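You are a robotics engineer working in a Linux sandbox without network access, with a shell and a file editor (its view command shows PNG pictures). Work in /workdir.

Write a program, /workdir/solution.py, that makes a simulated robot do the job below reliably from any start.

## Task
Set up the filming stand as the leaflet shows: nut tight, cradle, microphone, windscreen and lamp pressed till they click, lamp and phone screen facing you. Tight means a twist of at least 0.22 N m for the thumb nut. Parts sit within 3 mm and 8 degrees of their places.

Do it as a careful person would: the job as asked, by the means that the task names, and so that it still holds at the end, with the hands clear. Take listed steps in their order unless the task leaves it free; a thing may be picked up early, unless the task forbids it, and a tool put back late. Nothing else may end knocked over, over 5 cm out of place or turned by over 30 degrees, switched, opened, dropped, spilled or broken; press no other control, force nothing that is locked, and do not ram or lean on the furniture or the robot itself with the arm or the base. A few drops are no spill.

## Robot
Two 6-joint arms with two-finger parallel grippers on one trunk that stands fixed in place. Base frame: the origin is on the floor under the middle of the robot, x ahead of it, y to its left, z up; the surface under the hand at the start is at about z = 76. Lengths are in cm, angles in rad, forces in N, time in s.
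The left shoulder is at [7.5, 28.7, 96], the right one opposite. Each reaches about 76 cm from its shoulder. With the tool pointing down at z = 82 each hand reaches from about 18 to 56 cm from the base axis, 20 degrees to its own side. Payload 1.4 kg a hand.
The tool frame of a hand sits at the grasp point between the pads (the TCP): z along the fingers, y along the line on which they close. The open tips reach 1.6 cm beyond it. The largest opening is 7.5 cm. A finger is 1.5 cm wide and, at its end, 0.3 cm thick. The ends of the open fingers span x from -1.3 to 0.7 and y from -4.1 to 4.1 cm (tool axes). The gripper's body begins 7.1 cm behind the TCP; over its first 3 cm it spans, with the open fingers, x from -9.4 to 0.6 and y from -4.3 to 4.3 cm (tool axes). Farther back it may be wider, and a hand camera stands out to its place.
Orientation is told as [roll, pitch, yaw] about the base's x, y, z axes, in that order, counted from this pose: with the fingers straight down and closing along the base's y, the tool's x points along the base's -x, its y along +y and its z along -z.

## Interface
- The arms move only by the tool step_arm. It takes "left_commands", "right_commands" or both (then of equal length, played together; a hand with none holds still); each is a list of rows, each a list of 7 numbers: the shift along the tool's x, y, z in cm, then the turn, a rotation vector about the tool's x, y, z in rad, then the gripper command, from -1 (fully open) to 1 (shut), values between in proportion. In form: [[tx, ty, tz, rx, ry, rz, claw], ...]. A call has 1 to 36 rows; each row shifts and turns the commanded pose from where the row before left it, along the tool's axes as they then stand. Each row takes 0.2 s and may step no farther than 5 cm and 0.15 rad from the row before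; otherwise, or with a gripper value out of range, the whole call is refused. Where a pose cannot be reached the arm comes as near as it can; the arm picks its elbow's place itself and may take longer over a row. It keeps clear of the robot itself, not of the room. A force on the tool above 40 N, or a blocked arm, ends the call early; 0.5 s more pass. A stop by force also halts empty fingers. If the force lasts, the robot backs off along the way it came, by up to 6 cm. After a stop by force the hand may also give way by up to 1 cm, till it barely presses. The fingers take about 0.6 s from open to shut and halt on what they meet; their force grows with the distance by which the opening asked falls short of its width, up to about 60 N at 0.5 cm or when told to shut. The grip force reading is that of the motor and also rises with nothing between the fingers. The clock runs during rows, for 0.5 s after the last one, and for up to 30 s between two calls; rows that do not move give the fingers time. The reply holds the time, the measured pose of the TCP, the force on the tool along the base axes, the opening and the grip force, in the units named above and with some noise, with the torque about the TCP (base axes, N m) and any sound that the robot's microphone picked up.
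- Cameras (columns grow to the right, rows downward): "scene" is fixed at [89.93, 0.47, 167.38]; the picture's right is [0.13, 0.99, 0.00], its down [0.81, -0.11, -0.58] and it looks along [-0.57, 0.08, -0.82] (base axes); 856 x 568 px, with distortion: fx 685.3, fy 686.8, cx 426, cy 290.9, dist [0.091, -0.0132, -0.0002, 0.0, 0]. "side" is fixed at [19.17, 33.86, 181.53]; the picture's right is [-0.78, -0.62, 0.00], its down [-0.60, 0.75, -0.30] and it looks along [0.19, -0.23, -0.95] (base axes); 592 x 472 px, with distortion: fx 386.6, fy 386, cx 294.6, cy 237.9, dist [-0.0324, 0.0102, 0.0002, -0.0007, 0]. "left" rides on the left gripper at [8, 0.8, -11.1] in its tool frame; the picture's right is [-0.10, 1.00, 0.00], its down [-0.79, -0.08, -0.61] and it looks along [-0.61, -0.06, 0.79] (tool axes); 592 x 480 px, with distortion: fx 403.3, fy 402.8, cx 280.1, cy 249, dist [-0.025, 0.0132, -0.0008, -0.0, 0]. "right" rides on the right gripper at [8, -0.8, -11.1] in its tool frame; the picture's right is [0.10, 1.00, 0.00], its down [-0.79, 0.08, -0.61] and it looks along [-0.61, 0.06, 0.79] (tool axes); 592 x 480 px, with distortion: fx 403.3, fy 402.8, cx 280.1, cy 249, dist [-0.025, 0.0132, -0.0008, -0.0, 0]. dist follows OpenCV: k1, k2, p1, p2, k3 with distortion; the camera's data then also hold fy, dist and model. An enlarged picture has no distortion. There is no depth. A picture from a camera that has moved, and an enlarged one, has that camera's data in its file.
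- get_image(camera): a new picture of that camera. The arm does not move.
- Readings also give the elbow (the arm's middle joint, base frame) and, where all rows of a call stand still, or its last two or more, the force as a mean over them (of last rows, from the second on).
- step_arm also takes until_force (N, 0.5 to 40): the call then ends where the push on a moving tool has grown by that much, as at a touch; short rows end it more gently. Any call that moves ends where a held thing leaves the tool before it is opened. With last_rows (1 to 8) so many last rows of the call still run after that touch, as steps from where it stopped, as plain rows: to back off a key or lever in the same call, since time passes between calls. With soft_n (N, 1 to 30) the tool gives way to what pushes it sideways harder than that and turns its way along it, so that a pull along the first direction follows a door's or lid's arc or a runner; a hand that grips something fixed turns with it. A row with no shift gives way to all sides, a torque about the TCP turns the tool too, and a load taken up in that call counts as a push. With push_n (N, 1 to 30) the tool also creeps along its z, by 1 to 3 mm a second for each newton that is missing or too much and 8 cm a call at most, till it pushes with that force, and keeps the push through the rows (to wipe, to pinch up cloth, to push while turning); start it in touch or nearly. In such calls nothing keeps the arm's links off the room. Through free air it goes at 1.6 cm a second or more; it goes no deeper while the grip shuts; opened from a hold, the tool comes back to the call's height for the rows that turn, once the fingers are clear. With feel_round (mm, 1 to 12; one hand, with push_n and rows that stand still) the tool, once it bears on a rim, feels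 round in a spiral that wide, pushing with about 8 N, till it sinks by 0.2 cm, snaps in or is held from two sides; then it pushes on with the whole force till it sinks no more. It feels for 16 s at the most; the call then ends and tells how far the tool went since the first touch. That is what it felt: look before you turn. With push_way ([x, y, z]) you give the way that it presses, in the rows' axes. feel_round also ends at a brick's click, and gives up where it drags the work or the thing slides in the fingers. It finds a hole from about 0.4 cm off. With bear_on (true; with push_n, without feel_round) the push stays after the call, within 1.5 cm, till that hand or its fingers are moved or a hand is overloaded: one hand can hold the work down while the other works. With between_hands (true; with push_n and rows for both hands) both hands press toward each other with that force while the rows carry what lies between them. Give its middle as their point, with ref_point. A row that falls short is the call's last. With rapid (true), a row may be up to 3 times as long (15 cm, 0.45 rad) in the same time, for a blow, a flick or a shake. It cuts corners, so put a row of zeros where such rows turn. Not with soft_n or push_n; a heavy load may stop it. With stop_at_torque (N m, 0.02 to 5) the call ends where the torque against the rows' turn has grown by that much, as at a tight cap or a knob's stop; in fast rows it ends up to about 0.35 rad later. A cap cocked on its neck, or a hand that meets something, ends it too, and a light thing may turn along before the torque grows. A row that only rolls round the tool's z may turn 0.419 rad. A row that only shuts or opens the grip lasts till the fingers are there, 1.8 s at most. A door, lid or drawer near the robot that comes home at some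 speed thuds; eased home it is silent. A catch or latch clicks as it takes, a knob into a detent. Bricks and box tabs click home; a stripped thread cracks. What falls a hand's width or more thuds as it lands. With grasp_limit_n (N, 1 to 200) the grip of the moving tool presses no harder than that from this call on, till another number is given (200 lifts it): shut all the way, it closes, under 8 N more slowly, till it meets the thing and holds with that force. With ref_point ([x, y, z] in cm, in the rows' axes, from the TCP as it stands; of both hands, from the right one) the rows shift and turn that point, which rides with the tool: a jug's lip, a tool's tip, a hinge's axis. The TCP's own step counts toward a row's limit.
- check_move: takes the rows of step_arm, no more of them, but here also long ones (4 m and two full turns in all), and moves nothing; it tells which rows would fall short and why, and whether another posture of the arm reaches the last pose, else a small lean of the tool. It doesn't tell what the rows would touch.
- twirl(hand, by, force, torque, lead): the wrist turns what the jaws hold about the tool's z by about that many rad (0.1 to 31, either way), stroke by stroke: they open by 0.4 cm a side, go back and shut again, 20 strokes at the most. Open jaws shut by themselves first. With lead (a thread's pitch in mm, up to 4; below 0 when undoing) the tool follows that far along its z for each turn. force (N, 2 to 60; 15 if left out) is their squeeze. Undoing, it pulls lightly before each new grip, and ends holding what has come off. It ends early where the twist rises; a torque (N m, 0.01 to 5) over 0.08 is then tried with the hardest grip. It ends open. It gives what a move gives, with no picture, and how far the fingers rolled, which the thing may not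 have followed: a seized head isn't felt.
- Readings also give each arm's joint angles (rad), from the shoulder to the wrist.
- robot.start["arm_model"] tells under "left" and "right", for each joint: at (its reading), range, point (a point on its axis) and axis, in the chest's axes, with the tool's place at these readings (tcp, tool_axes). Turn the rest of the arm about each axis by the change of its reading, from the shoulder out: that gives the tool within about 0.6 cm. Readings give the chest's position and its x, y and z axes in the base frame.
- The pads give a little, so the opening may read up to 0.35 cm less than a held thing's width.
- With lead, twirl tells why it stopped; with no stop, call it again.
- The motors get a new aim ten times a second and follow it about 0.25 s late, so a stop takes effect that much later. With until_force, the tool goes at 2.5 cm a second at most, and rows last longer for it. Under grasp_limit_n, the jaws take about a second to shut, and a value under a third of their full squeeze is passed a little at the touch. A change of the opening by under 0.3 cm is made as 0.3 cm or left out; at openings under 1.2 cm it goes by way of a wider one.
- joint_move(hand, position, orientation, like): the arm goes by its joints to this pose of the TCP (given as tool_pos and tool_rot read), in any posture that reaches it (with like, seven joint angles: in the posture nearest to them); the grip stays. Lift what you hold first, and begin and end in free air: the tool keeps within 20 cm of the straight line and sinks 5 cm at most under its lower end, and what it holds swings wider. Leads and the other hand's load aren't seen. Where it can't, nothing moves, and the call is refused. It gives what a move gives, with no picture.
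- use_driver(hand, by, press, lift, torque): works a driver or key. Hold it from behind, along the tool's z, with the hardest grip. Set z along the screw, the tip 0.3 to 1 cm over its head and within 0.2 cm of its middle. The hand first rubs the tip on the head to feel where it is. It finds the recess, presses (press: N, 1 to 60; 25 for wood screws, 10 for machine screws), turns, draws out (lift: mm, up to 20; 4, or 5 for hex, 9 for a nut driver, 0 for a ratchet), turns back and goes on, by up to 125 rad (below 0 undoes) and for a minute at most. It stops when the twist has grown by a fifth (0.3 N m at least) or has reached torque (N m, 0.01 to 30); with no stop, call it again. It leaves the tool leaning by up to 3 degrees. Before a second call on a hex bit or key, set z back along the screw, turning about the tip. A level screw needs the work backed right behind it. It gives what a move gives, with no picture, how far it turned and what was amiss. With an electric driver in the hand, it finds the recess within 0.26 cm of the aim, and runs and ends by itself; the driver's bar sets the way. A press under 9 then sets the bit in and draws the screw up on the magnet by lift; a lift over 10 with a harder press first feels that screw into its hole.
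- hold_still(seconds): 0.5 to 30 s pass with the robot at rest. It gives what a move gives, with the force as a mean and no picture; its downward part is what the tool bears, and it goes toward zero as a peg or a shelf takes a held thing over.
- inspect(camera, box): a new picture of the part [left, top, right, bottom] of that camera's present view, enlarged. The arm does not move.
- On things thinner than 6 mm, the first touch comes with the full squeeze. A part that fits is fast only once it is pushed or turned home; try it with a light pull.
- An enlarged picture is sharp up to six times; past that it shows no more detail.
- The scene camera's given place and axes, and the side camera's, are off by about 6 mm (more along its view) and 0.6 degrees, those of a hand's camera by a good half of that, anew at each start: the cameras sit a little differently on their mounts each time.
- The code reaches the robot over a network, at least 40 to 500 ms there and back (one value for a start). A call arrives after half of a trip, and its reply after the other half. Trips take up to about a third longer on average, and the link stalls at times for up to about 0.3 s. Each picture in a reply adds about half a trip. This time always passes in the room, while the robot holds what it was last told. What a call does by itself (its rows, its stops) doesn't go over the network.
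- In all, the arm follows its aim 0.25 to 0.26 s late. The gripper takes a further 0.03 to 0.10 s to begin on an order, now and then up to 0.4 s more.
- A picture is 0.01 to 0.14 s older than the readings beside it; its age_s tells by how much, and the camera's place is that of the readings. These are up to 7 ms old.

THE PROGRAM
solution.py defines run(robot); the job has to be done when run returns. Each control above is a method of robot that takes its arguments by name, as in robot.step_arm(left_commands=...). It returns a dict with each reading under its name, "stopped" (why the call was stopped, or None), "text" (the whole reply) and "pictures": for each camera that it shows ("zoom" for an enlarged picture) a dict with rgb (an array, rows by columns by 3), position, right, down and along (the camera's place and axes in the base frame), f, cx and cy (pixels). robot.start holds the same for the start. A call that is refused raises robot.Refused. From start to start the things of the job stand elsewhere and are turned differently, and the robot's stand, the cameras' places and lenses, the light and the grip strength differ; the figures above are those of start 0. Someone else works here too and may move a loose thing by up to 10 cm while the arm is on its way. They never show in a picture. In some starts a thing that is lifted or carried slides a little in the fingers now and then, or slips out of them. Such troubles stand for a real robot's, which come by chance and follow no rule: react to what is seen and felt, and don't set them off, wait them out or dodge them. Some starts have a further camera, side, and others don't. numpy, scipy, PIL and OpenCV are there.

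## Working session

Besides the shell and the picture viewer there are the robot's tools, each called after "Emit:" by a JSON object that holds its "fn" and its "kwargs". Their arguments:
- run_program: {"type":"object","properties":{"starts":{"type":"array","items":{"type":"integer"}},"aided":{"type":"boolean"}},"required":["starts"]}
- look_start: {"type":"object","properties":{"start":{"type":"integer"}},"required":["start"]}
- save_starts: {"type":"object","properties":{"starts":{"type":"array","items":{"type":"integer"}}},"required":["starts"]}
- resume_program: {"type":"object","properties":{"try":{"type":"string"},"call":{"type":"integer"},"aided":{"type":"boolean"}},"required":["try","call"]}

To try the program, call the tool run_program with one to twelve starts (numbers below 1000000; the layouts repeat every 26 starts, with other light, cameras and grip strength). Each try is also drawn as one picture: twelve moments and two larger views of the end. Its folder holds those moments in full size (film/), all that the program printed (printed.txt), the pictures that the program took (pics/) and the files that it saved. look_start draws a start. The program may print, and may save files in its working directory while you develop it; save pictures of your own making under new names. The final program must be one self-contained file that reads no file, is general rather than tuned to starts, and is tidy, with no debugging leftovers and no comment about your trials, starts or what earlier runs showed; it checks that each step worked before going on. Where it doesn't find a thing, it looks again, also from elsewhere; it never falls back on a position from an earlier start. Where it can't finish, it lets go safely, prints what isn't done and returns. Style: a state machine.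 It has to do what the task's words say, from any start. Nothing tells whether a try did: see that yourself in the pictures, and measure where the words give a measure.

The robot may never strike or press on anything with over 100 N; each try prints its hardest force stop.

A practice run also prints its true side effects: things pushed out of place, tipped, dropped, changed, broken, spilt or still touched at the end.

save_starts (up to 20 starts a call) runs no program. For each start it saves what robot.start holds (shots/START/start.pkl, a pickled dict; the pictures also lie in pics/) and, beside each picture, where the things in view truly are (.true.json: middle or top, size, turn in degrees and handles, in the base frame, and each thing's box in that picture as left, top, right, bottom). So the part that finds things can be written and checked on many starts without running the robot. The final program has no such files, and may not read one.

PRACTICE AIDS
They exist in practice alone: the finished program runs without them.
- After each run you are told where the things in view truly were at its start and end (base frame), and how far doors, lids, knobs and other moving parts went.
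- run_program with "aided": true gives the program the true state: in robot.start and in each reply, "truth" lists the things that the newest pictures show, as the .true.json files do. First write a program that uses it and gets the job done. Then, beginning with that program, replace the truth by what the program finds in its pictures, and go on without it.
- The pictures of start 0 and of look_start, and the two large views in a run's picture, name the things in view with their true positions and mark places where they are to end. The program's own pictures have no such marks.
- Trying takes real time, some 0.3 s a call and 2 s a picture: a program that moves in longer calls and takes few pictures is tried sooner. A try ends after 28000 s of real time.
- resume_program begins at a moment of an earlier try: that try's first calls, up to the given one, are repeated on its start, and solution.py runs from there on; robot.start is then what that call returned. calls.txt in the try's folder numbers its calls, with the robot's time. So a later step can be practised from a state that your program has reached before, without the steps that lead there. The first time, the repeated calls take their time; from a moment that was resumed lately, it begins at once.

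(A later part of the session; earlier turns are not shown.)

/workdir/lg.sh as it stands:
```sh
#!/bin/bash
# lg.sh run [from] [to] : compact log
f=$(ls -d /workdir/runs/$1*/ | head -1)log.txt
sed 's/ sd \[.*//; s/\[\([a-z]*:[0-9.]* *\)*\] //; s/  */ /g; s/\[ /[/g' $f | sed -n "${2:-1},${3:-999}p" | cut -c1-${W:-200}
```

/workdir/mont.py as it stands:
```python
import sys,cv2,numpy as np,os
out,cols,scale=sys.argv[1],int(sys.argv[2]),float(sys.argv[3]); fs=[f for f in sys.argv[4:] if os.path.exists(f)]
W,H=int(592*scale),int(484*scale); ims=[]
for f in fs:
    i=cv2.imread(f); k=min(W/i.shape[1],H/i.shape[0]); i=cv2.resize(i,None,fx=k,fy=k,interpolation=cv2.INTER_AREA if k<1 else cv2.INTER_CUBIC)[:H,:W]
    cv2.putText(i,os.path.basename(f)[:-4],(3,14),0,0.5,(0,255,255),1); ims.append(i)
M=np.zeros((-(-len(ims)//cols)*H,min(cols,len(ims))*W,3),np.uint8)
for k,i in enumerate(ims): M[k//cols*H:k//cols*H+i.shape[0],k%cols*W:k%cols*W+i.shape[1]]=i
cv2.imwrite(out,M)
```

View /workdir/v/m.png

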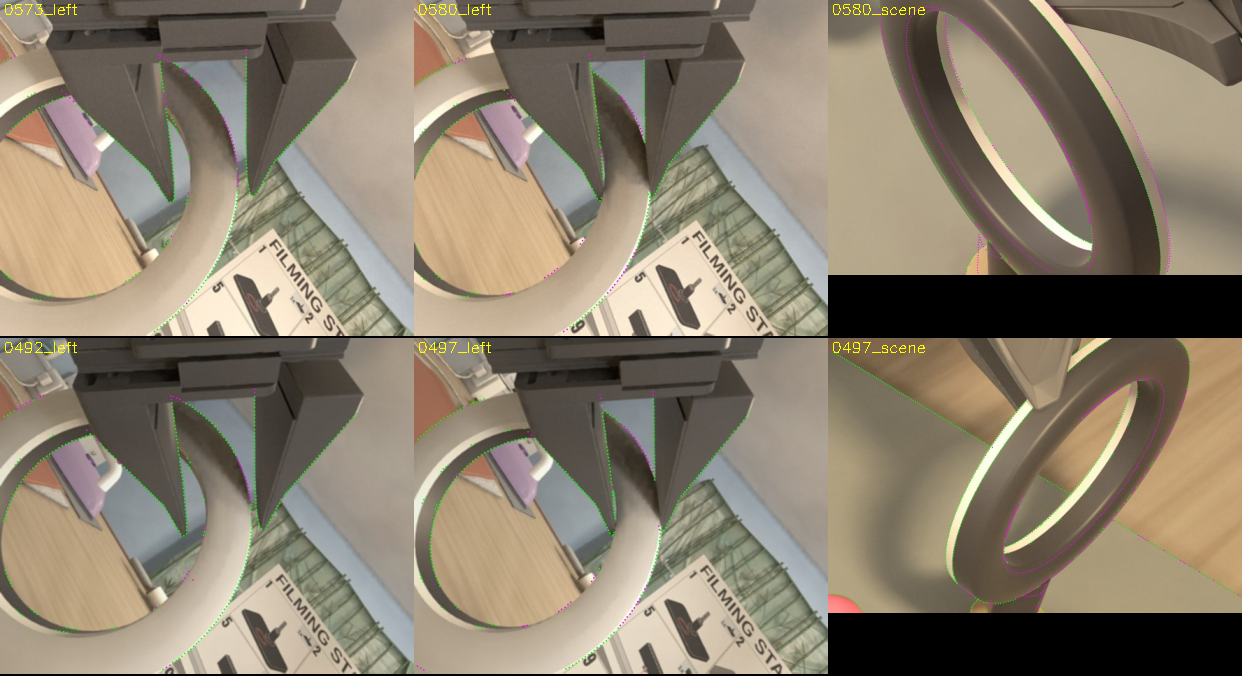

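```bash
cd /workdir && for s in 3 5 11 7; do echo "--- $s"; W=150 ./lg.sh 029_start$s 1 2000| awk '/== .* windscreen plan/{f=1} f' | grep -v "settle\|push rows\|plan clock" | head -30; done
```

```text
--- 3
 route L3.4[-0.1 -0.3 2.4] [30.3 29.4 79.2] h78 l12 > [49.5 11.4 90.1] h-31 l12 cost 1.3
== 431 windscreen pick clock 806 real 1230 cpu 87 mem 324
 435 see windscreen 0.87 togrip [-4.9 -6.2 -86.9]mm [1.6 -0.4 0. ]
 438 see windscreen 0.02 togrip [1.1 1.5 -36.7]mm [-0.6 0.4 0.2]
 440 see windscreen 0.02 togrip [1.3 1.4 -36.9]mm [-0.6 0.4 0.1]
 !! SETBACK it does not show where it was
== 440 windscreen recover clock 818 real 1245 cpu 89 mem 324
== 440 windscreen search clock 818 real 1245 cpu 89 mem 324
 find [0.64 0.59 0.68 0.67] win 0.73 [27.1 25.1]
 route L3.4[0. 0.3 2.4] [27.1 25.4 79.2] h-91 l12 > [49.5 11.4 90.1] h-31 l12 cost 1.5
== 445 windscreen pick clock 826 real 1256 cpu 92 mem 324
 449 see windscreen 0.84 togrip [-4.2 2.6 -85.1]mm [-0.3 0.1 0.2]
 451 see windscreen 0.79 togrip [0.4 0.6 -38.9]mm [-0.4 -0.2 0.7]
 453 see windscreen 0.86 togrip [1. 0.3 -0.3]mm [0.1 0.1 0.1]
 454 grip left 0.0 12 -> 2.52 8.7
 457 see windscreen 0.38 inhand 
 route L3.4[0.4 0.5 2.3] [27. 25.5 82.2] h-92 l11 > [49.7 11.8 89.9] h-31 l18 cost 0.9
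== 457 windscreen seat clock 846 real 1279 cpu 94 mem 324
 460 see windscreen 0.25 inhand [0. 0. 0.]mm [-0. -0. -0.] toseat [-2.7 -0.5 55.7]mm [0.1 -0. -0.1]
 463 see windscreen 0.35 inhand [-0.1 -2.5 1.1]mm [-8.3 5.4 2.2] toseat [-2.8 -2.9 57. ]mm [-8.2 5.4 2.2]
 !! SETBACK it does not show where it was
== 463 windscreen recover clock 854 real 1301 cpu 98 mem 324
 464 grip left 0.0 12 -> 2.24 9.9
 route L3.4[0.2 0.4 2.2] [49.6 11.6 95.5] h-30 l18 > [50. 11.6 89.9] h-48 l14 cost 2.4
== 464 windscreen seat clock 859 real 1304 cpu 98 mem 324
 467 see windscreen 0.31 inhand [-0.1 1.2 0.2]mm [1.2 -0. -0.2] toseat [-1.9 3.2 48. ]mm [1.5 0.5 0.4]
 470 see windscreen 0.34 inhand [9. -0.6 0.9]mm [2.9 -6.8 -1.3] toseat [7.1 2.7 48.9]mm [4.4 -6.3 -0.9]
 !! SETBACK it does not show where it was
== 470 windscreen recover clock 862 real 1318 cpu 101 mem 324
 471 grip left 0.0 12 -> 2.24 9.5
--- 5
 route L3.4[-0.4 0.4 2.3] [32.4 41. 79.1] h-45 l24 > [44.3 25.9 90. ] h-1 l24 cost 1.3
== 328 windscreen pick clock 699 real 981 cpu 77 mem 321
 333 see windscreen 0.84 togrip [-7.4 1.5 -83.4]mm [0.2 0.9 -0.4]
 335 see windscreen 0.80 togrip [2.5 0.8 -38.7]mm [0.3 -0.2 0.1]
 337 see windscreen 0.87 togrip [-0.7 -0.7 0.3]mm [0.3 -0.2 -0.2]
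 338 grip left 0.0 12 -> 2.52 9.3
 341 see windscreen 0.39 inhand 
 route L3.4[-0.1 0.6 2.2] [32.6 40.9 82.3] h-43 l24 > [44.5 26.3 89.9] h-8 l24 cost 0.9
== 341 windscreen seat clock 726 real 1013 cpu 80 mem 321
 344 see windscreen 0.26 inhand [0. -0. 0.]mm [-0. 0. 0.] toseat [-1.2 -3.1 54.8]mm [-0.7 0.1 -0.4]
 346 see windscreen 0.30 inhand [0. -0. -0.]mm [-0. 0. 0.] toseat [-1.2 -3.1 54.8]mm [-0.8 0.1 -0.3]
 !! SETBACK it does not show where it was
== 346 windscreen recover clock 735 real 1039 cpu 83 mem 321
 347 grip left 0.0 12 -> 2.16 9.4
 route L3.4[-0.1 0.6 2.2] [44.6 26. 95.3] h-9 l24 > [44.5 26.3 89.9] h-7 l23 cost 2.4
== 347 windscreen seat clock 741 real 1043 cpu 83 mem 321
 349 see windscreen 0.27 inhand [-0. -0. 0.]mm [0. 0. -0.] toseat [-1.3 -3. 54.9]mm [-0.8 0.1 -0.3]
 351 see windscreen 0.27 inhand [0. -0. -0.]mm [-0. 0. 0.] toseat [-1.3 -3. 54.9]mm [-0.8 0.1 -0.3]
 !! SETBACK it does not show where it was
== 351 windscreen recover clock 741 real 1053 cpu 85 mem 321
 352 grip left 0.0 12 -> 2.16 8.9
 route L3.4[-0.1 0.6 2.2] [44.6 26. 95.3] h-9 l24 > [44.5 26.3 89.9] h-7 l24 cost 3.9
== 352 windscreen seat clock 746 real 1057 cpu 85 mem 321
 354 see windscreen 0.28 inhand [0. -0. -0.]mm [-0. 0. 0.] toseat [-1.3 -3. 54.9]mm [-0.8 0.1 -0.3]
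 356 see windscreen 0.27 inhand [0. -0. -0.]mm [-0. 0. 0.] toseat [-1.2 -3. 54.9]mm [-0.8 0.1 -0.2]
 !! SETBACK it does not show where it was
== 356 windscreen recover clock 746 real 1067 cpu 88 mem 321
 357 grip left 0.0 12 -> 2.16 8.9
 route L3.4[-0.1 0.6 2.2] [44.6 26. 95.3] h-9 l24 > [44.5 26.3 89.9] h-7 l24 cost 5.4
== 357 windscreen seat clock 751 real 1071 cpu 88 mem 321
--- 11
 route L3.4[-0.3 -0.6 2.3] [36.8 32.5 78.8] h61 l34 > [58.7 14.9 89.6] h-16 l34 cost 2.1
== 483 windscreen pick clock 887 real 1365 cpu 128 mem 324
 487 see windscreen 0.83 togrip [-10.3 -3.2 -84.4]mm [1.6 0. 0.2]
 490 see windscreen 0.79 togrip [0.5 -0.5 -36.2]mm [0.4 -0.1 0.1]
 492 see windscreen 0.78 togrip [0.5 -0.6 0. ]mm [0.1 -0.1 -0.4]
 493 grip left 0.0 12 -> 2.54 10.4
 496 see windscreen 0.39 inhand 
 route L3.4[0. -0.7 1.9] [36.9 32.4 81.6] h62 l34 > [58.6 14.6 89.3] h-20 l33 cost 1.7
== 496 windscreen seat clock 905 real 1385 cpu 131 mem 324
 499 see windscreen 0.29 inhand [0.1 0. -0.1]mm [-0.1 -0.1 -0. ] toseat [-3.8 3.3 52.5]mm [0.1 0.4 0.4]
 501 see windscreen 0.23 inhand [0.1 0. -0. ]mm [-0. -0. -0.] toseat [-3.8 3.3 52.6]mm [0.1 0.3 0.3]
 !! SETBACK it does not show where it was
== 501 windscreen recover clock 913 real 1403 cpu 134 mem 324
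 502 grip left 0.0 12 -> 2.29 8.5
 route L3.4[0. -0.7 1.9] [58.9 15. 94.5] h-19 l33 > [58.6 14.6 89.3] h-20 l33 cost 3.2
== 502 windscreen seat clock 917 real 1406 cpu 134 mem 324
 505 see windscreen 0.22 inhand [0. 0. -0.]mm [-0. -0. -0.] toseat [1.1 2. 50.9]mm [-0.1 -0.4 0.3]
 507 see windscreen 0.28 inhand [0. 0. -0.]mm [-0. -0. -0.] toseat [1.1 2. 50.9]mm [-0.1 -0.4 0.4]
 !! SETBACK it does not show where it was
== 507 windscreen recover clock 918 real 1415 cpu 136 mem 324
 508 grip left 0.0 12 -> 2.28 8.2
 route L3.4[0. -0.7 2. ] [58.8 14.6 94.4] h-20 l33 > [58.5 14.7 89.3] h-20 l33 cost 4.7
== 508 windscreen seat clock 922 real 1417 cpu 136 mem 324
 511 see windscreen 0.22 inhand [0. 0. -0.]mm [-0. -0. -0.] toseat [1.2 -1.6 51.7]mm [-0.1 -0. -0.2]
 513 see windscreen 0.22 inhand [0. 0. -0.]mm [-0. -0. -0.] toseat [1.3 -1.5 51.7]mm [-0.2 -0.1 -0.2]
 !! SETBACK it does not show where it was
== 513 windscreen recover clock 924 real 1426 cpu 139 mem 324
 514 grip left 0.0 12 -> 2.28 7.8
 route L3.4[0. -0.7 2. ] [58.4 14.6 94.5] h-20 l33 > [58.5 14.7 89.3] h-20 l33 cost 6.2
== 514 windscreen seat clock 928 real 1429 cpu 139 mem 324
--- 7
 route L3.4[-0.3 -0.4 2.3] [41.3 31.2 78.8] h61 l24 > [55. 15.2 89.8] h-14 l24 cost 1.5
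== 364 windscreen pick clock 690 real 1134 cpu 74 mem 327
 368 see windscreen 0.88 togrip [-9.6 -6.9 -87.7]mm [1.9 -0.4 0.2]
 371 see windscreen 0.80 togrip [0.2 0.1 -36.9]mm [0.2 -0.2 0. ]
 374 see windscreen 0.86 togrip [2.1 -0.7 1. ]mm [-0.1 0.1 0. ]
 376 grip left 0.0 12 -> 2.57 12.4
 379 see windscreen 0.28 inhand 
 381 see windscreen 0.29 inhand [-0. 0. 0.]mm [0. 0. -0.]
 !! SETBACK it does not show where it was
== 381 windscreen recover clock 712 real 1162 cpu 77 mem 327
 382 grip left 0.0 12 -> 2.18 9.4
 route L3.4[-0.2 -0.4 2.4] [41.3 31.5 84.8] h62 l24 > [55. 15.2 89.8] h-13 l25 cost 2.7
== 383 windscreen seat clock 718 real 1169 cpu 77 mem 327
 386 see windscreen 0.28 inhand [0. 0. -0.]mm [0. -0. 0.] toseat [-1.2 -0.4 49.3]mm [-0.2 0.3 0.6]
 389 see windscreen 0.39 inhand [3.2 -0.5 0.6]mm [0.6 0.6 1.5] toseat [1.9 -0.9 49.9]mm [0.4 0.9 2.1]
 395 see windscreen 0.89 inhand [-2. 1.4 0. ]mm [-0.7 -0.8 2.6] toseat [0.7 0.9 27.5]mm [-0.5 -1.3 1.9]
 403 see windscreen 0.89 inhand [-0.1 0. -0. ]mm [-0.1 0.1 -0.1] toseat [-0.4 0.1 6.3]mm [0. -0.1 -0.8]
== 403 windscreen press clock 744 real 1233 cpu 83 mem 327
 >> 404 heard: pop, snap
== 405 windscreen release clock 749 real 1242 cpu 83 mem 327
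 >> 406 heard: snap
 409 see windscreen 0.85 toseat [-0.3 -0.1 0.3]mm [-0.1 0.3 0.1]
 route R0.8[-0. -1.2 10.3] [56.6 -27.4 86.6] h1 l29 > [40. -7.8 96.1] h59 l68 ^ L0.8[-0. 1.6 2.6] [37.7 0. 95.5] h-27 l74 > [37.1 -6.6 100. ] h-70 l82
== 409 phone pick clock 752 real 1251 cpu 86 mem 327
 414 see phone 0.52 togrip [-9.7 -3.3 -115.7]mm [-1. 1.9 0.6]
 416 see phone 0.65 togrip [-0.4 0.6 -72.2]mm [-0.6 -0.2 -1. ]
 419 see phone 0.72 togrip [-7.9 3.1 4.9]mm [0.5 0.3 0.3]
 422 grip right 0.0 40 -> 0.79 38.8
 425 see phone 0.55 inhand 
 route R0.8[-0. -0.6 10.6] [55.4 -27.4 89.1] h-2 l29 > [39.5 -8.1 96.4] h58 l68 ^ L0.8[-0. 1.6 2.6] [37.7 0. 95.5] h-27 l74 > [37.1 -6.6 100. ] h-70 l
```

```bash
cd /workdir && python3 mont.py v/m.png 4 0.55 runs/029_start5/ov/0341_*.jpg runs/029_start5/ov/0346_*.jpg runs/029_start7/ov/0381_*.jpg runs/029_start7/ov/0395_*.jpg runs/029_start7/ov/0403_*.jpg; ls runs/029_start7/ov | grep "03[789]\|040" | tr '\n' ' '
```

```text
0038_right.jpg 0038_side.jpg 0371_left.jpg 0374_left.jpg 0379_left.jpg 0379_scene.jpg 0381_left.jpg 0381_scene.jpg 0386_left.jpg 0386_scene.jpg 0389_left.jpg 0389_right.jpg 0389_scene.jpg 0395_left.jpg 0395_right.jpg 0395_scene.jpg 0403_left.jpg 0403_right.jpg 0403_scene.jpg 0409_left.jpg 0409_scene.jpg 
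```

View /workdir/v/m.png

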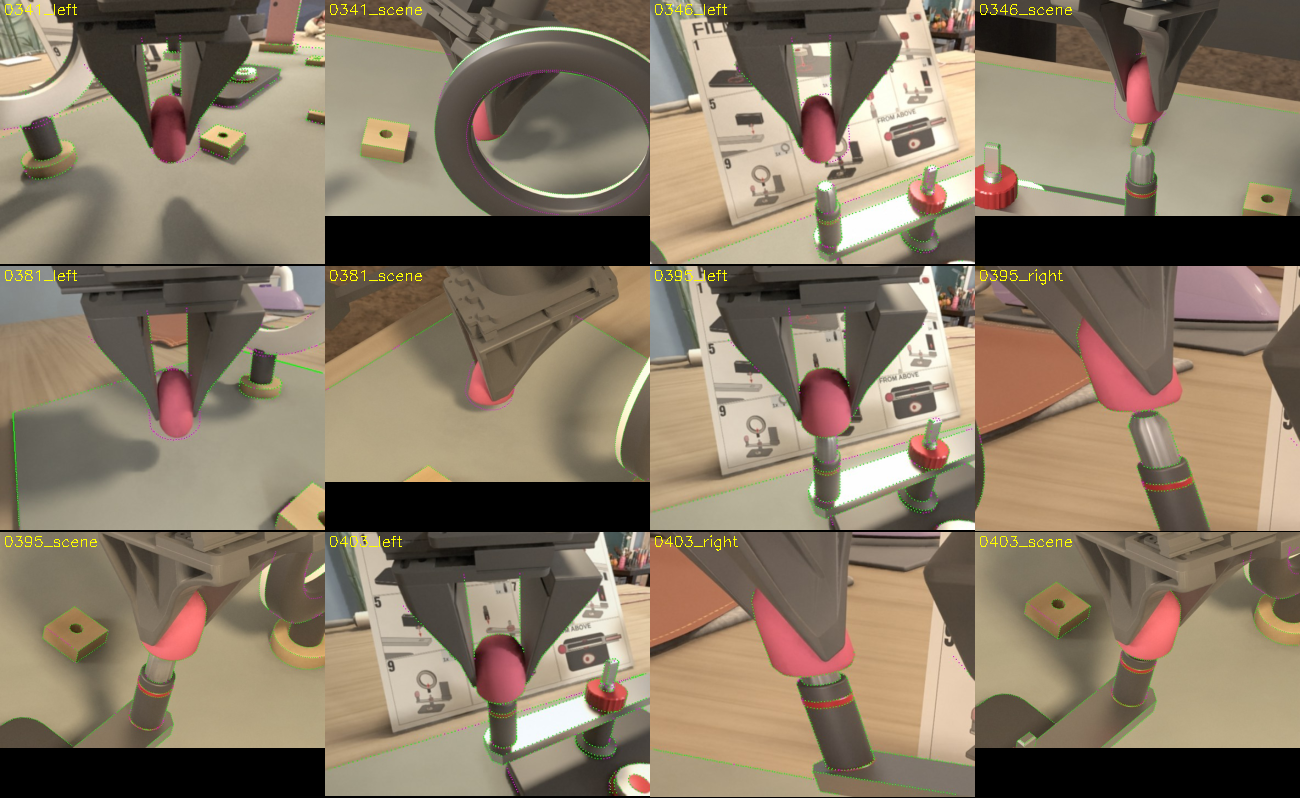

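```bash
cd /workdir && for s in 0 2 3 4 5 6 7 8 10 11; do echo -n "$s: "; awk '/^== /{p=$3" "$4} /heard/{sub(/.*heard: /,""); printf "[%s: %s] ", p, $0}' runs/029_start$s/log.txt; echo; done; W=170 ./lg.sh 029_start7 1 2000| awk '/ 389 see/{f=1} f' | head -22
```

```text
0: [cradle press: snap] [microphone press: snap] [windscreen press: snap] [lamp press: snap] 
2: [cradle press: snap] [microphone press: snap] [windscreen press: snap] [lamp press: snap] 
3: [cradle press: snap] [microphone press: snap] [windscreen finish: pop] [windscreen finish: snap] 
4: [cradle press: snap] [microphone press: snap] [windscreen press: snap] 
5: [cradle press: snap] [microphone press: snap] [windscreen finish: snap, pop] 
6: [cradle press: snap] [microphone press: snap] [windscreen press: snap] 
7: [cradle press: snap] [microphone press: snap] [windscreen press: pop, snap] [windscreen release: snap] 
8: [cradle press: snap] [microphone press: snap] [windscreen press: snap] 
10: 
11: [cradle press: snap] [microphone press: snap] [windscreen finish: snap] 
 389 see windscreen 0.39 inhand [3.2 -0.5 0.6]mm [0.6 0.6 1.5] toseat [1.9 -0.9 49.9]mm [0.4 0.9 2.1]
 392 settle False in 3 err [1.1 -0.6 2. ] 0.4deg margin 0.46
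 395 see windscreen 0.89 inhand [-2. 1.4 0. ]mm [-0.7 -0.8 2.6] toseat [0.7 0.9 27.5]mm [-0.5 -1.3 1.9]
 397 settle False in 2 err [-2. 1. -3.2] 1.3deg margin 0.47
 398 push rows 7 F [4.8 -1.2 1.6] M [-0.03 0.07 0. ] w 3.22 off [1.2 -0.1 12.4]
 399 push rows 20 F [4.5 -1. 0.5] M [0. -0.01 0. ] w 3.22 off [-1.1 -0.3 5.3]
 400 push rows 2 F [3.5 -0.5 0.1] M [-0.01 0.04 -0.03] w 3.22 off [0.1 -0.2 6.2]
 403 see windscreen 0.89 inhand [-0.1 0. -0. ]mm [-0.1 0.1 -0.1] toseat [-0.4 0.1 6.3]mm [0. -0.1 -0.8]
== 403 windscreen press clock 744 real 1233 cpu 83 mem 327
 >> 404 heard: pop, snap
 404 push rows 3 F [1. -1.1 8. ] M [0. -0.03 -0.06] w 3.2 off [-0.5 -0.7 -1.5]
 405 push rows 6 F [-2.6 0.5 0.2] M [0.01 -0.05 -0.01] w 3.2 off [-1.1 1. -0.8]
== 405 windscreen release clock 749 real 1242 cpu 83 mem 327
 >> 406 heard: snap
 409 see windscreen 0.85 toseat [-0.3 -0.1 0.3]mm [-0.1 0.3 0.1]
== 409 phone plan clock 752 real 1248 cpu 84 mem 327
 route R0.8[-0. -1.2 10.3] [56.6 -27.4 86.6] h1 l29 > [40. -7.8 96.1] h59 l68 ^ L0.8[-0. 1.6 2.6] [37.7 0. 95.5] h-27 l74 > [37.1 -6.6 100. ] h-70 l82 ^ R7.2[-0.7 0. 10. 
== 409 phone pick clock 752 real 1251 cpu 86 mem 327
 414 see phone 0.52 togrip [-9.7 -3.3 -115.7]mm [-1. 1.9 0.6]
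 415 settle True in 1 err [1.5 0.2 -0.2] 0.3deg margin 0.76
 416 see phone 0.65 togrip [-0.4 0.6 -72.2]mm [-0.6 -0.2 -1. ]
 418 settle True in 2 err [1. -0.1 0.4] 0.3deg margin 0.72
```

```bash
cd /workdir && W=160 ./lg.sh 029_start10 1 2000| awk '/== .* nut plan/{f=1} f' | grep -v "plan clock\|grip left 0.0 9\|grip right 0.0 9" | head -120 | cut -c1-140
```

```text
 route R3.5[-0.4 -0.7 1.9] [41.2 -23. 78.4] h61 l44 > [60.1 -0.2 86.4] h31 l44 cost 1.6
== 105 nut pick clock 176 real 293 cpu 28 mem 324
 110 see nut 0.88 togrip [-20.5 -12.7 -72. ]mm [0.3 -0.5 -2.9]
 112 settle False in 2 err [-1.6 1. -2.2] 0.3deg margin 0.64
 113 see nut 0.87 togrip [2. 1.2 -26.6]mm [0.1 -0.2 -0.4]
 115 settle True in 2 err [1.5 0.8 -0.3] 0.4deg margin 0.68
 116 see nut 0.87 togrip [-0.4 -1. 1.3]mm [0.2 0.3 0.2]
 118 settle True in 2 err [0.7 -0.3 1. ] 0.5deg margin 0.68
 119 grip right 0.0 20 -> 3.39 15.9
 122 see nut 0.89 inhand 
 route R3.5[-0.3 -0.6 1.9] [41.3 -23. 81.5] h60 l43 > [60.1 -0.2 86.5] h31 l43 cost 1.2
== 122 nut seat clock 207 real 321 cpu 31 mem 324
 125 see nut 0.86 inhand [-0.3 -0.5 0.1]mm [-0. 0.7 -0. ] toseat [-1.6 -1.7 76.1]mm [-0.2 0.4 -0. ]
 128 settle False in 3 err [-1.5 -0.9 -2.3] 0.7deg margin 0.39
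 130 see nut 0.84 inhand [0. -0.1 -0. ]mm [-0.1 0. 0.4] toseat [-0.9 -1.8 43.4]mm [-1. 0.3 0.4]
 132 settle False in 2 err [1.3 0.1 -0.3] 0.7deg margin 0.37
 133 push rows 7 F [2.6 0.7 1. ] M [0.01 0.02 0.01] w 3.39 off [0.9 -1.1 30.6]
 134 push rows 7 F [1.1 -0.2 0.6] M [-0.02 0.03 0.02] w 3.39 off [0.4 0. 16.4]
 135 push rows 4 F [0.2 0.2 2.9] M [-0.02 0.02 0.06] w 3.36 off [0.3 0.2 9.8]
 137 see nut 0.80 inhand [-0.1 0.1 0. ]mm [-0.3 0.4 0.3] toseat [0. 0. 10.4]mm [-0.4 0.3 0.2]
== 137 nut tighten clock 229 real 359 cpu 34 mem 324
 144 see nut 0.79 toseat [-0. 0. 10.6]mm [-0.1 -0.1 2.2]
 145 settle True in 1 err [0.2 0.6 0.3] 0.4deg margin 0.79
 146 see nut 0.66 toseat [-0.1 0. 10.7]mm [0.1 -0. 2.2]
 148 settle False in 2 err [-1.6 0.4 -2.8] 0.3deg margin 0.68
 149 see nut 0.72 toseat [-0.1 -0. 10.8]mm [0.1 0.5 2.1]
 151 settle True in 2 err [-0.3 -0.6 -0.6] 0.8deg margin 0.68
 154 push rows 17 F [-4.2 -0.6 -1.1] M [-0.01 0.1 0.04] w 3.46 off [-0.1 -0. 10.8]
 159 push rows 17 F [-3. -0.4 -0.4] M [0.02 0.14 0.04] w 3.36 off [-0.1 -0. 10.3]
 164 push rows 17 F [-6.9 2.2 0.3] M [-0.05 -0.01 0.05] w 3.46 off [-0.1 -0. 9.8]
 169 push rows 17 F [-5.4 2.5 0.7] M [0.06 0.05 0.09] w 3.33 off [-0.1 -0. 9.3]
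 174 push rows 17 F [-6.4 1.3 -0.1] M [0.01 -0.02 0.09] w 3.46 off [-0.1 -0. 8.8]
 177 see nut 0.68 toseat [-0.1 -0. 7.9]mm [0.3 0.8 2.1]
 180 push rows 17 F [-4.1 1. 0.3] M [-0.01 0.05 0.07] w 3.36 off [-0.1 -0. 7.9]
 185 push rows 17 F [-4.5 1.9 -0.1] M [0.02 0.08 0.03] w 3.36 off [-0.1 -0. 7.4]
 190 push rows 17 F [-5. 1.5 -0.4] M [-0.04 0.04 -0.01] w 3.46 off [-0.1 -0. 6.9]
 195 push rows 17 F [-4.9 1.4 -0.1] M [0. 0.1 0.07] w 3.36 off [-0.1 -0.1 6.4]
 200 push rows 17 F [-3.7 0.5 0.4] M [0.04 0.02 0.04] w 3.46 off [-0.1 -0.1 5.9]
 203 see nut 0.71 toseat [-0.1 -0.1 5.9]mm [0.3 0.8 2.1]
 206 push rows 17 F [-3.9 0. 1.1] M [-0.05 0.12 0.07] w 3.39 off [-0.1 -0.1 5.9]
 211 push rows 17 F [-4.1 -0.7 0.3] M [0.03 0.11 0.08] w 3.33 off [-0.1 -0.1 5.3]
 216 push rows 17 F [-1.3 0.7 -0.4] M [0.01 0.05 0.03] w 3.46 off [-0.1 -0.1 4.8]
 221 push rows 17 F [-7.1 1.9 0.7] M [0. 0.02 0.12] w 3.39 off [-0.1 -0.1 4.3]
 226 push rows 17 F [-4.8 1.3 -0.3] M [-0.02 -0.08 0.06] w 3.46 off [-0.1 -0.1 3.8]
 229 see nut 0.68 toseat [-0.1 -0. 3.1]mm [0.2 0.8 2.1]
 232 push rows 17 F [-4.3 0.1 -0.8] M [0.02 0.08 0.06] w 3.39 off [-0.1 -0. 3.1]
 237 push rows 17 F [-7.4 2.1 0. ] M [-0.01 -0.05 0.03] w 3.46 off [-0.1 -0. 2.6]
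 242 push rows 17 F [-0.8 -0.5 -0.6] M [0.03 0.09 0.07] w 3.36 off [-0.1 -0. 2.1]
 247 push rows 17 F [-3.3 1.6 -0.4] M [0.01 0.05 0.02] w 3.46 off [-0.1 -0. 1.6]
 250 see nut 0.80 toseat [-0.1 -0. 0.9]mm [0.2 0.7 2.1]
 253 push rows 17 F [-3.2 0.8 0.2] M [0. 0.04 0.03] w 3.36 off [-0.1 -0. 0.9]
 256 see nut 0.75 toseat [-0.2 -0. 0.3]mm [0.2 1. 2.1]
 258 settle False in 2 err [-1.1 0.1 -3.5] 0.5deg margin 0.69
 259 grip left 0.0 45 -> 3.36 40.5
 260 push rows 2 F [-1.5 1.8 0.9] M [-0.12 0.04 0.04] w 3.36 off [-0.2 -0. 0.3]
 261 push rows 2 F [-0.1 1.8 1.2] M [-0.25 0.33 0.08] w 3.36 off [-0.2 -0. 0.3]
 262 push rows 2 F [-4.2 4.4 1.8] M [-0.33 0.17 0.08] w 3.36 off [-0.2 -0. 0.3]
 263 push rows 2 F [0.6 1.8 -3.9] M [-0.28 0.19 0.09] w 3.36 off [-0.2 -0. 0.3]
 264 push rows 2 F [-1.9 2.1 0.1] M [-0.2 0.18 0.11] w 3.36 off [-0.2 -0. 0.3]
 265 push rows 2 F [-1. 2.1 0.2] M [-0.2 0.26 0.09] w 3.36 off [-0.2 -0. 0.3]
 266 push rows 2 F [-2.4 2.5 -0.2] M [-0.27 0.1 0.12] w 3.36 off [-0.2 -0. 0.3]
 267 push rows 2 F [-2.7 1.8 -0.2] M [-0.17 0.16 0.09] w 3.36 off [-0.2 -0. 0.3]
 268 push rows 2 F [-3.8 3. -0.7] M [-0.22 0.11 0.1 ] w 3.36 off [-0.2 -0. 0.3]
 269 push rows 2 F [-2.7 3.2 0.2] M [-0.28 0.22 0.07] w 3.36 off [-0.2 -0. 0.3]
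 270 push rows 2 F [-1.6 0.8 -0.8] M [-0.08 0.37 0.1 ] w 3.36 off [-0.2 -0. 0.3]
 271 push rows 2 F [-1.5 1.9 0.2] M [-0.1 0.27 0.1 ] w 3.36 off [-0.2 -0. 0.3]
 272 push rows 2 F [-2.8 2.2 0. ] M [-0.1 0.23 0.1 ] w 3.36 off [-0.2 -0. 0.3]
 273 push rows 2 F [-1.4 2.5 1.3] M [-0.2 0.35 0.08] w 3.36 off [-0.2 -0. 0.3]
 274 push rows 2 F [-1.7 1.7 0.2] M [-0.04 0.25 0.1 ] w 3.36 off [-0.2 -0. 0.3]
 275 push rows 2 F [-1.2 0.8 -0.5] M [-0.04 0.38 0.12] w 3.36 off [-0.2 -0. 0.3]
 276 push rows 2 F [-0.6 0.3 0.4] M [-0.02 0.44 0.09] w 3.36 off [-0.2 -0. 0.3]
 277 push rows 2 F [-2. 0.2 -0.1] M [-0.2 0.41 0.11] w 3.36 off [-0.2 -0. 0.3]
 278 push rows 2 F [0.3 -0.6 -0.5] M [-0.03 0.44 0.07] w 3.36 off [-0.2 -0. 0.3]
 279 push rows 1 F [-7.8 1.6 1. ] M [-0.07 -0.2 0.05] w 3.36 off [-0.2 -0. 0.3]
 >> 283 stopped in row 3 (left hand): the held thing left the tool; the commanded pose is now the measured one
 !! SETBACK stopped in row 3 (left hand): the held thing left the tool; the commanded pose is now the measured one
== 283 nut recover clock 555 real 918 cpu 40 mem 324
== 285 nut tighten clock 558 real 922 cpu 40 mem 324
 289 see nut 0.51 toseat [-7.9 -31.6 0.6]mm [0.1 -0.4 3.4]
 !! SETBACK it is not on its thread
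== 289 nut recover clock 563 real 935 cpu 43 mem 324
 route R3.5[-0.4 -0.7 1.9] [57.9 -2.6 85.3] h34 l44 > [60.2 -0.3 86.3] h31 l44 cost 1.5
== 289 nut pick clock 563 real 935 cpu 43 mem 324
 294 see nut 0.59 toseat [-8.8 -35.5 0.3]mm [-0.7 -0.2 2.9]
 295 settle True in 1 err [0.3 -1. 0.3] 0.3deg margin 0.71
 296 see nut 0.61 toseat [-8.8 -35.6 0.1]mm [-0.6 -0. 3. ]
 298 settle True in 2 err [0.1 0. 0.7] 0.4deg margin 0.65
 299 see nut 0.62 toseat [-8.4 -35.8 -0. ]mm [-0.4 -0. 2.4]
 299 settle True in 0 err [-0.8 0.6 0.6] 0.6deg margin 0.65
 300 grip right 0.0 20 -> 3.42 16.5
 303 see nut 0.63 inhand toseat [-9.4 -35.2 0.9]mm [-0.5 0.5 3.1]
 route R3.5[-0.5 -0.9 2.3] [57.4 -3. 85.8] h33 l42 > [59.9 -0.3 86.7] h29 l42 cost 1.2
== 303 nut seat clock 593 real 975 cpu 50 mem 324
 >> 304 stopped in row 5 (right hand): the held thing left the tool; the commanded pose is now the measured one
 !! SETBACK stopped in row 5 (right hand): the held thing left the tool; the commanded pose is now the measured one
== 304 nut recover clock 598 real 981 cpu 50 mem 324
 305 grip right 0.0 20 -> 0.0 20.8
== 305 nut search clock 600 real 982 cpu 50 mem 324
 find [0.43 0.42 0.55 0.48] nut 0.15 [60.5 0.4]
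 !! SETBACK it is not in sight
== 310 nut recover clock 606 real 998 cpu 55 mem 324
== 310 nut search clock 606 real 998 cpu 55 mem 324
 find [0.44 0.46 0.54 0.48] nut 0.17 [60.6 0.4]
 !! SETBACK it is not in sight
== 314 nut recover clock 606 real 1009 cpu 59 mem 324
== 314 nut search clock 606 real 1009 cpu 59 mem 324
 find [0.44 0.43 0.55 0.48] nut 0.16 [60.7 0.3]
 !! SETBACK it is not in sight
== 318 nut recover clock 606 real 1020 cpu 64 mem 324
== 318 nut search clock 606 real 1020 cpu 64 mem 324
 find [0.44 0.42 0.55 0.48] nut 0.19 [43.6 18.7]
 !! SETBACK it is not in sight
== 322 nut recover clock 606 real 1035 cpu 68 mem 324
== 322 nut search clock 606 real 1035 cpu 68 mem 324
 find [0.45 0.43 0.55 0.48] nut 0.16 [60.6 0.3]
 !! SETBACK it is not in sight
== 326 nut recover clock 606 real 1048 cpu 73 mem 324
== 326 nut search clock 606 real 1048 cpu 73 mem 324
 find [0.44 0.44 0.56 0.48] nut 0.17 [60.5 0.4]
 !! SETBACK it is not in sight
```

```bash
cd /workdir && for s in 0 2 3 4 5 6 7 8 11; do echo "--- $s"; W=110 ./lg.sh 029_start$s 1 2000| awk '/== .* nut tighten/{t=1} /== .* nut release/{t=0} t&&/0.0 45/{f=1} t&&/0.0 9 /{f=0} t&&f&&/push|0.0 45/' | sed 's/ w .*//; s/push rows//' | cut -c1-60 | tail -9; done | paste - - - | column -t -s$'\t' | cut -c1-190 | head -50
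```

```text
bash: column: command not found
```

```bash
cd /workdir && for s in 0 2 3 4 5 6 7 8 11; do echo -n "--- $s: "; W=110 ./lg.sh 029_start$s 1 2000| awk '/== .* nut tighten/{t=1} /== .* nut release/{t=0} t&&/0.0 45/{f=1; printf " |"} t&&/0.0 9 /{f=0} t&&f&&/push/{s=$0; sub(/.*M \[/,"",s); sub(/\].*/,"",s); printf "(%s)", s}' | cut -c1-700; echo; done
```

```text
--- 0:  |(-0.2 0.05 0.06)(-0.24 0.17 0.07)(-0.2 0.13 0.06)(-0.21 0.16 0.08)(-0.17 0.06 0.02)(-0.2 0.25 0.01)(-0.16 0.03 0.09)(-0.17 0.09 0.06)(-0.24 0.29 0. )(-0.15 0.25 0.06)(-0.19 0.16 0.03)(-0.05 0.05 0.07)(-0.03 0.04 0.06)(-0.06 0.03 0.05)(-0.12 0.12 0.05)(-0.09 0.2 0.07)(-0.03 0.06 0.06)(-0.12 0.12 0.1 )(-0.08 0.23 0.03)(0.03 -0.25 -0.01) |(-0.2 0.1 0.22)(-0.2 0.04 0.33)(-0.22 0.18 0.31)(-0.15 0.14 0.31)(-0.09 0.06 0.34)(-0.14 0.05 0.28)(-0.13 0.06 0.21)(-0.16 0.06 0.23)(-0.26 -0.02 0.17)(-0.02 0.03 0.48)(-0.05 -0.01 0.51)(0.09 -0.08 0.08)

--- 2:  |(-0.17 0.09 0.06)(-0.25 0.12 0.04)(-0.14 0.12 0.05)(-0.27 0.03 0.07)(-0.19 0.16 0.05)(-0.18 0.1 0.03)(-0.08 0.1 0.03)(-0.07 0.11 0.08)(-0.11 0.21 0.05)(-0.01 -0.04 0.06)(-0.08 0.1 0.04)(-0.04 -0.11 0.05)(0.03 -0.11 0.06)(-0.1 0.19 0.1 )(-0.04 0.19 0.1 )(-0.05 0.1 0.03)(0.04 0.27 0.02)(-0.05 0.26 0.06)(-0.09 0.14 0.06)(0. -0.27 0. ) |(-0.12 0.02 0.36)(-0.18 0.13 0.41)(-0.07 0.03 0.11)

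--- 3:  |(-0.24 0.11 0.03)(-0.13 0.05 0.05)(-0.11 0.04 0.08)(-0.08 0.06 0.05)(-0.21 0.03 0.1 )(-0.11 0.12 0.02)(-0.01 0.08 0.03)(0. 0.19 0.03)(0. 0.13 0.08)(0.04 0.15 0.08)(0. 0. 0.07)(0.03 0. 0.05)(-0.01 -0.04 0.08)(0.06 0.21 0.07)(-0.03 0.15 0.06)(-0.01 0.22 0.01)(-0.01 0.2 -0.04)(0. 0.19 0.08)(-0.1 0.04 0.09)(-0.06 -0.34 0.06) |(-0.19 0.06 0.21)(-0.14 0.1 0.16)(-0.07 0.1 0.19)(-0.05 -0.06 0.35)(0. 0.1 0.42)(-0.03 0.13 0.07)

--- 4:  |(-0.32 0.1 0.05)(-0.35 0.09 0.06)(-0.23 0.04 0.05)(-0.14 0.07 0.05)(-0.19 0.05 0.05)(-0.14 0.09 0.1 )(-0.21 0.07 0. )(-0.2 0.13 0.07)(-0.22 0.16 0.05)(-0.21 0.11 0.01)(-0.27 0.18 0.03)(-0.15 0.16 0.07)(-0.2 0.18 0.01)(-0.25 0.25 0.03)(-0.18 0.19 0.05)(-0.2 0.23 -0.01)(-0.25 0.24 0.04)(-0.17 0.19 0.04)(-0.11 0.18 0.04)(0.1 -0.14 -0.01) |(0. -0.05 0.33)(-0.06 0.07 0.35)(-0.08 0. 0.35)(-0.07 -0.01 0.4 )(-0.08 0.01 0.33)(-0.05 0.01 0.35)(-0.09 0.04 0.32)(-0.14 0.04 0.24)(-0.21 0.13 0.21)(-0.23 0.08 0.19)(-0.19 0.09 0.17)(-0.21 0.11 0.14)(-0.1 0.16 0.2 )(-0.11 -0.06 0.31)(-0.18 0.15 0.31)(-0.09 0.16 0.38)(0.06 0.02 0.38)(0.05 -0.03 0.08)

--- 5:  |(0.09 0. 0.25)(-0.04 0.06 0.28)(-0.07 -0.04 0.35)(0.01 -0.03 0.42)(-0.16 0.17 0.05)

--- 6:  |(0.01 -0.03 0.18)(-0.08 -0.02 0.19)(-0.03 -0.05 0.24)(0.01 0.03 0.2 )(-0.02 0. 0.18)(0.01 0.05 0.26)(0.01 0.05 0.36)(0.1 0.05 0.41)(0.32 0.15 0.04)

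--- 7:  |(-0.17 0.23 0.03)(-0.24 0.05 0.09)(-0.2 0.18 0.03)(-0.05 0.08 0.11)(-0.06 0.12 0.05)(-0.05 0.26 0.02)(-0.25 -0.04 0.04)(-0.24 0.06 0.09)(-0.23 0.23 0.03)(0. 0.19 0.01)(-0.05 0.3 -0.02)(-0.13 0.39 0.11)(-0.23 0.1 0.06)(-0.02 0.36 0.04)(-0.08 0.33 0.06)(-0.03 0.19 0.03)(-0.02 0.28 0.02)(-0.13 0.13 0.05)(-0.09 0.14 0.03)(-0.1 -0.05 -0.03) |(-0.07 0.02 0.11)(-0.12 0. 0.21)(-0.14 0.04 0.21)(0.07 0. 0.32)(-0.02 -0.03 0.31)(-0.09 -0.03 0.31)(0.12 -0.06 0.48)(0.05 -0.01 0.1 )

--- 8:  |(0.15 -0.12 0.07)(-0.12 0.18 0.08)(0.01 -0.08 0.12)(-0.02 -0.02 0.18)(-0.02 -0.05 0.25)(-0.17 0.21 0.38)(-0.04 -0.13 0.45)(0.06 -0.13 0.1 )

--- 11:  |(-0.12 0.14 0.13)(-0.2 0.16 0.13)(-0.24 0.15 0.14)(-0.17 0.13 0.19)(-0.15 0.12 0.2 )(-0.2 0.14 0.29)(-0.18 0.12 0.3 )(-0.2 0.17 0.32)(-0.15 0.18 0.34)(-0.09 0.1 0.45)(-0.07 0.17 0.05)
```

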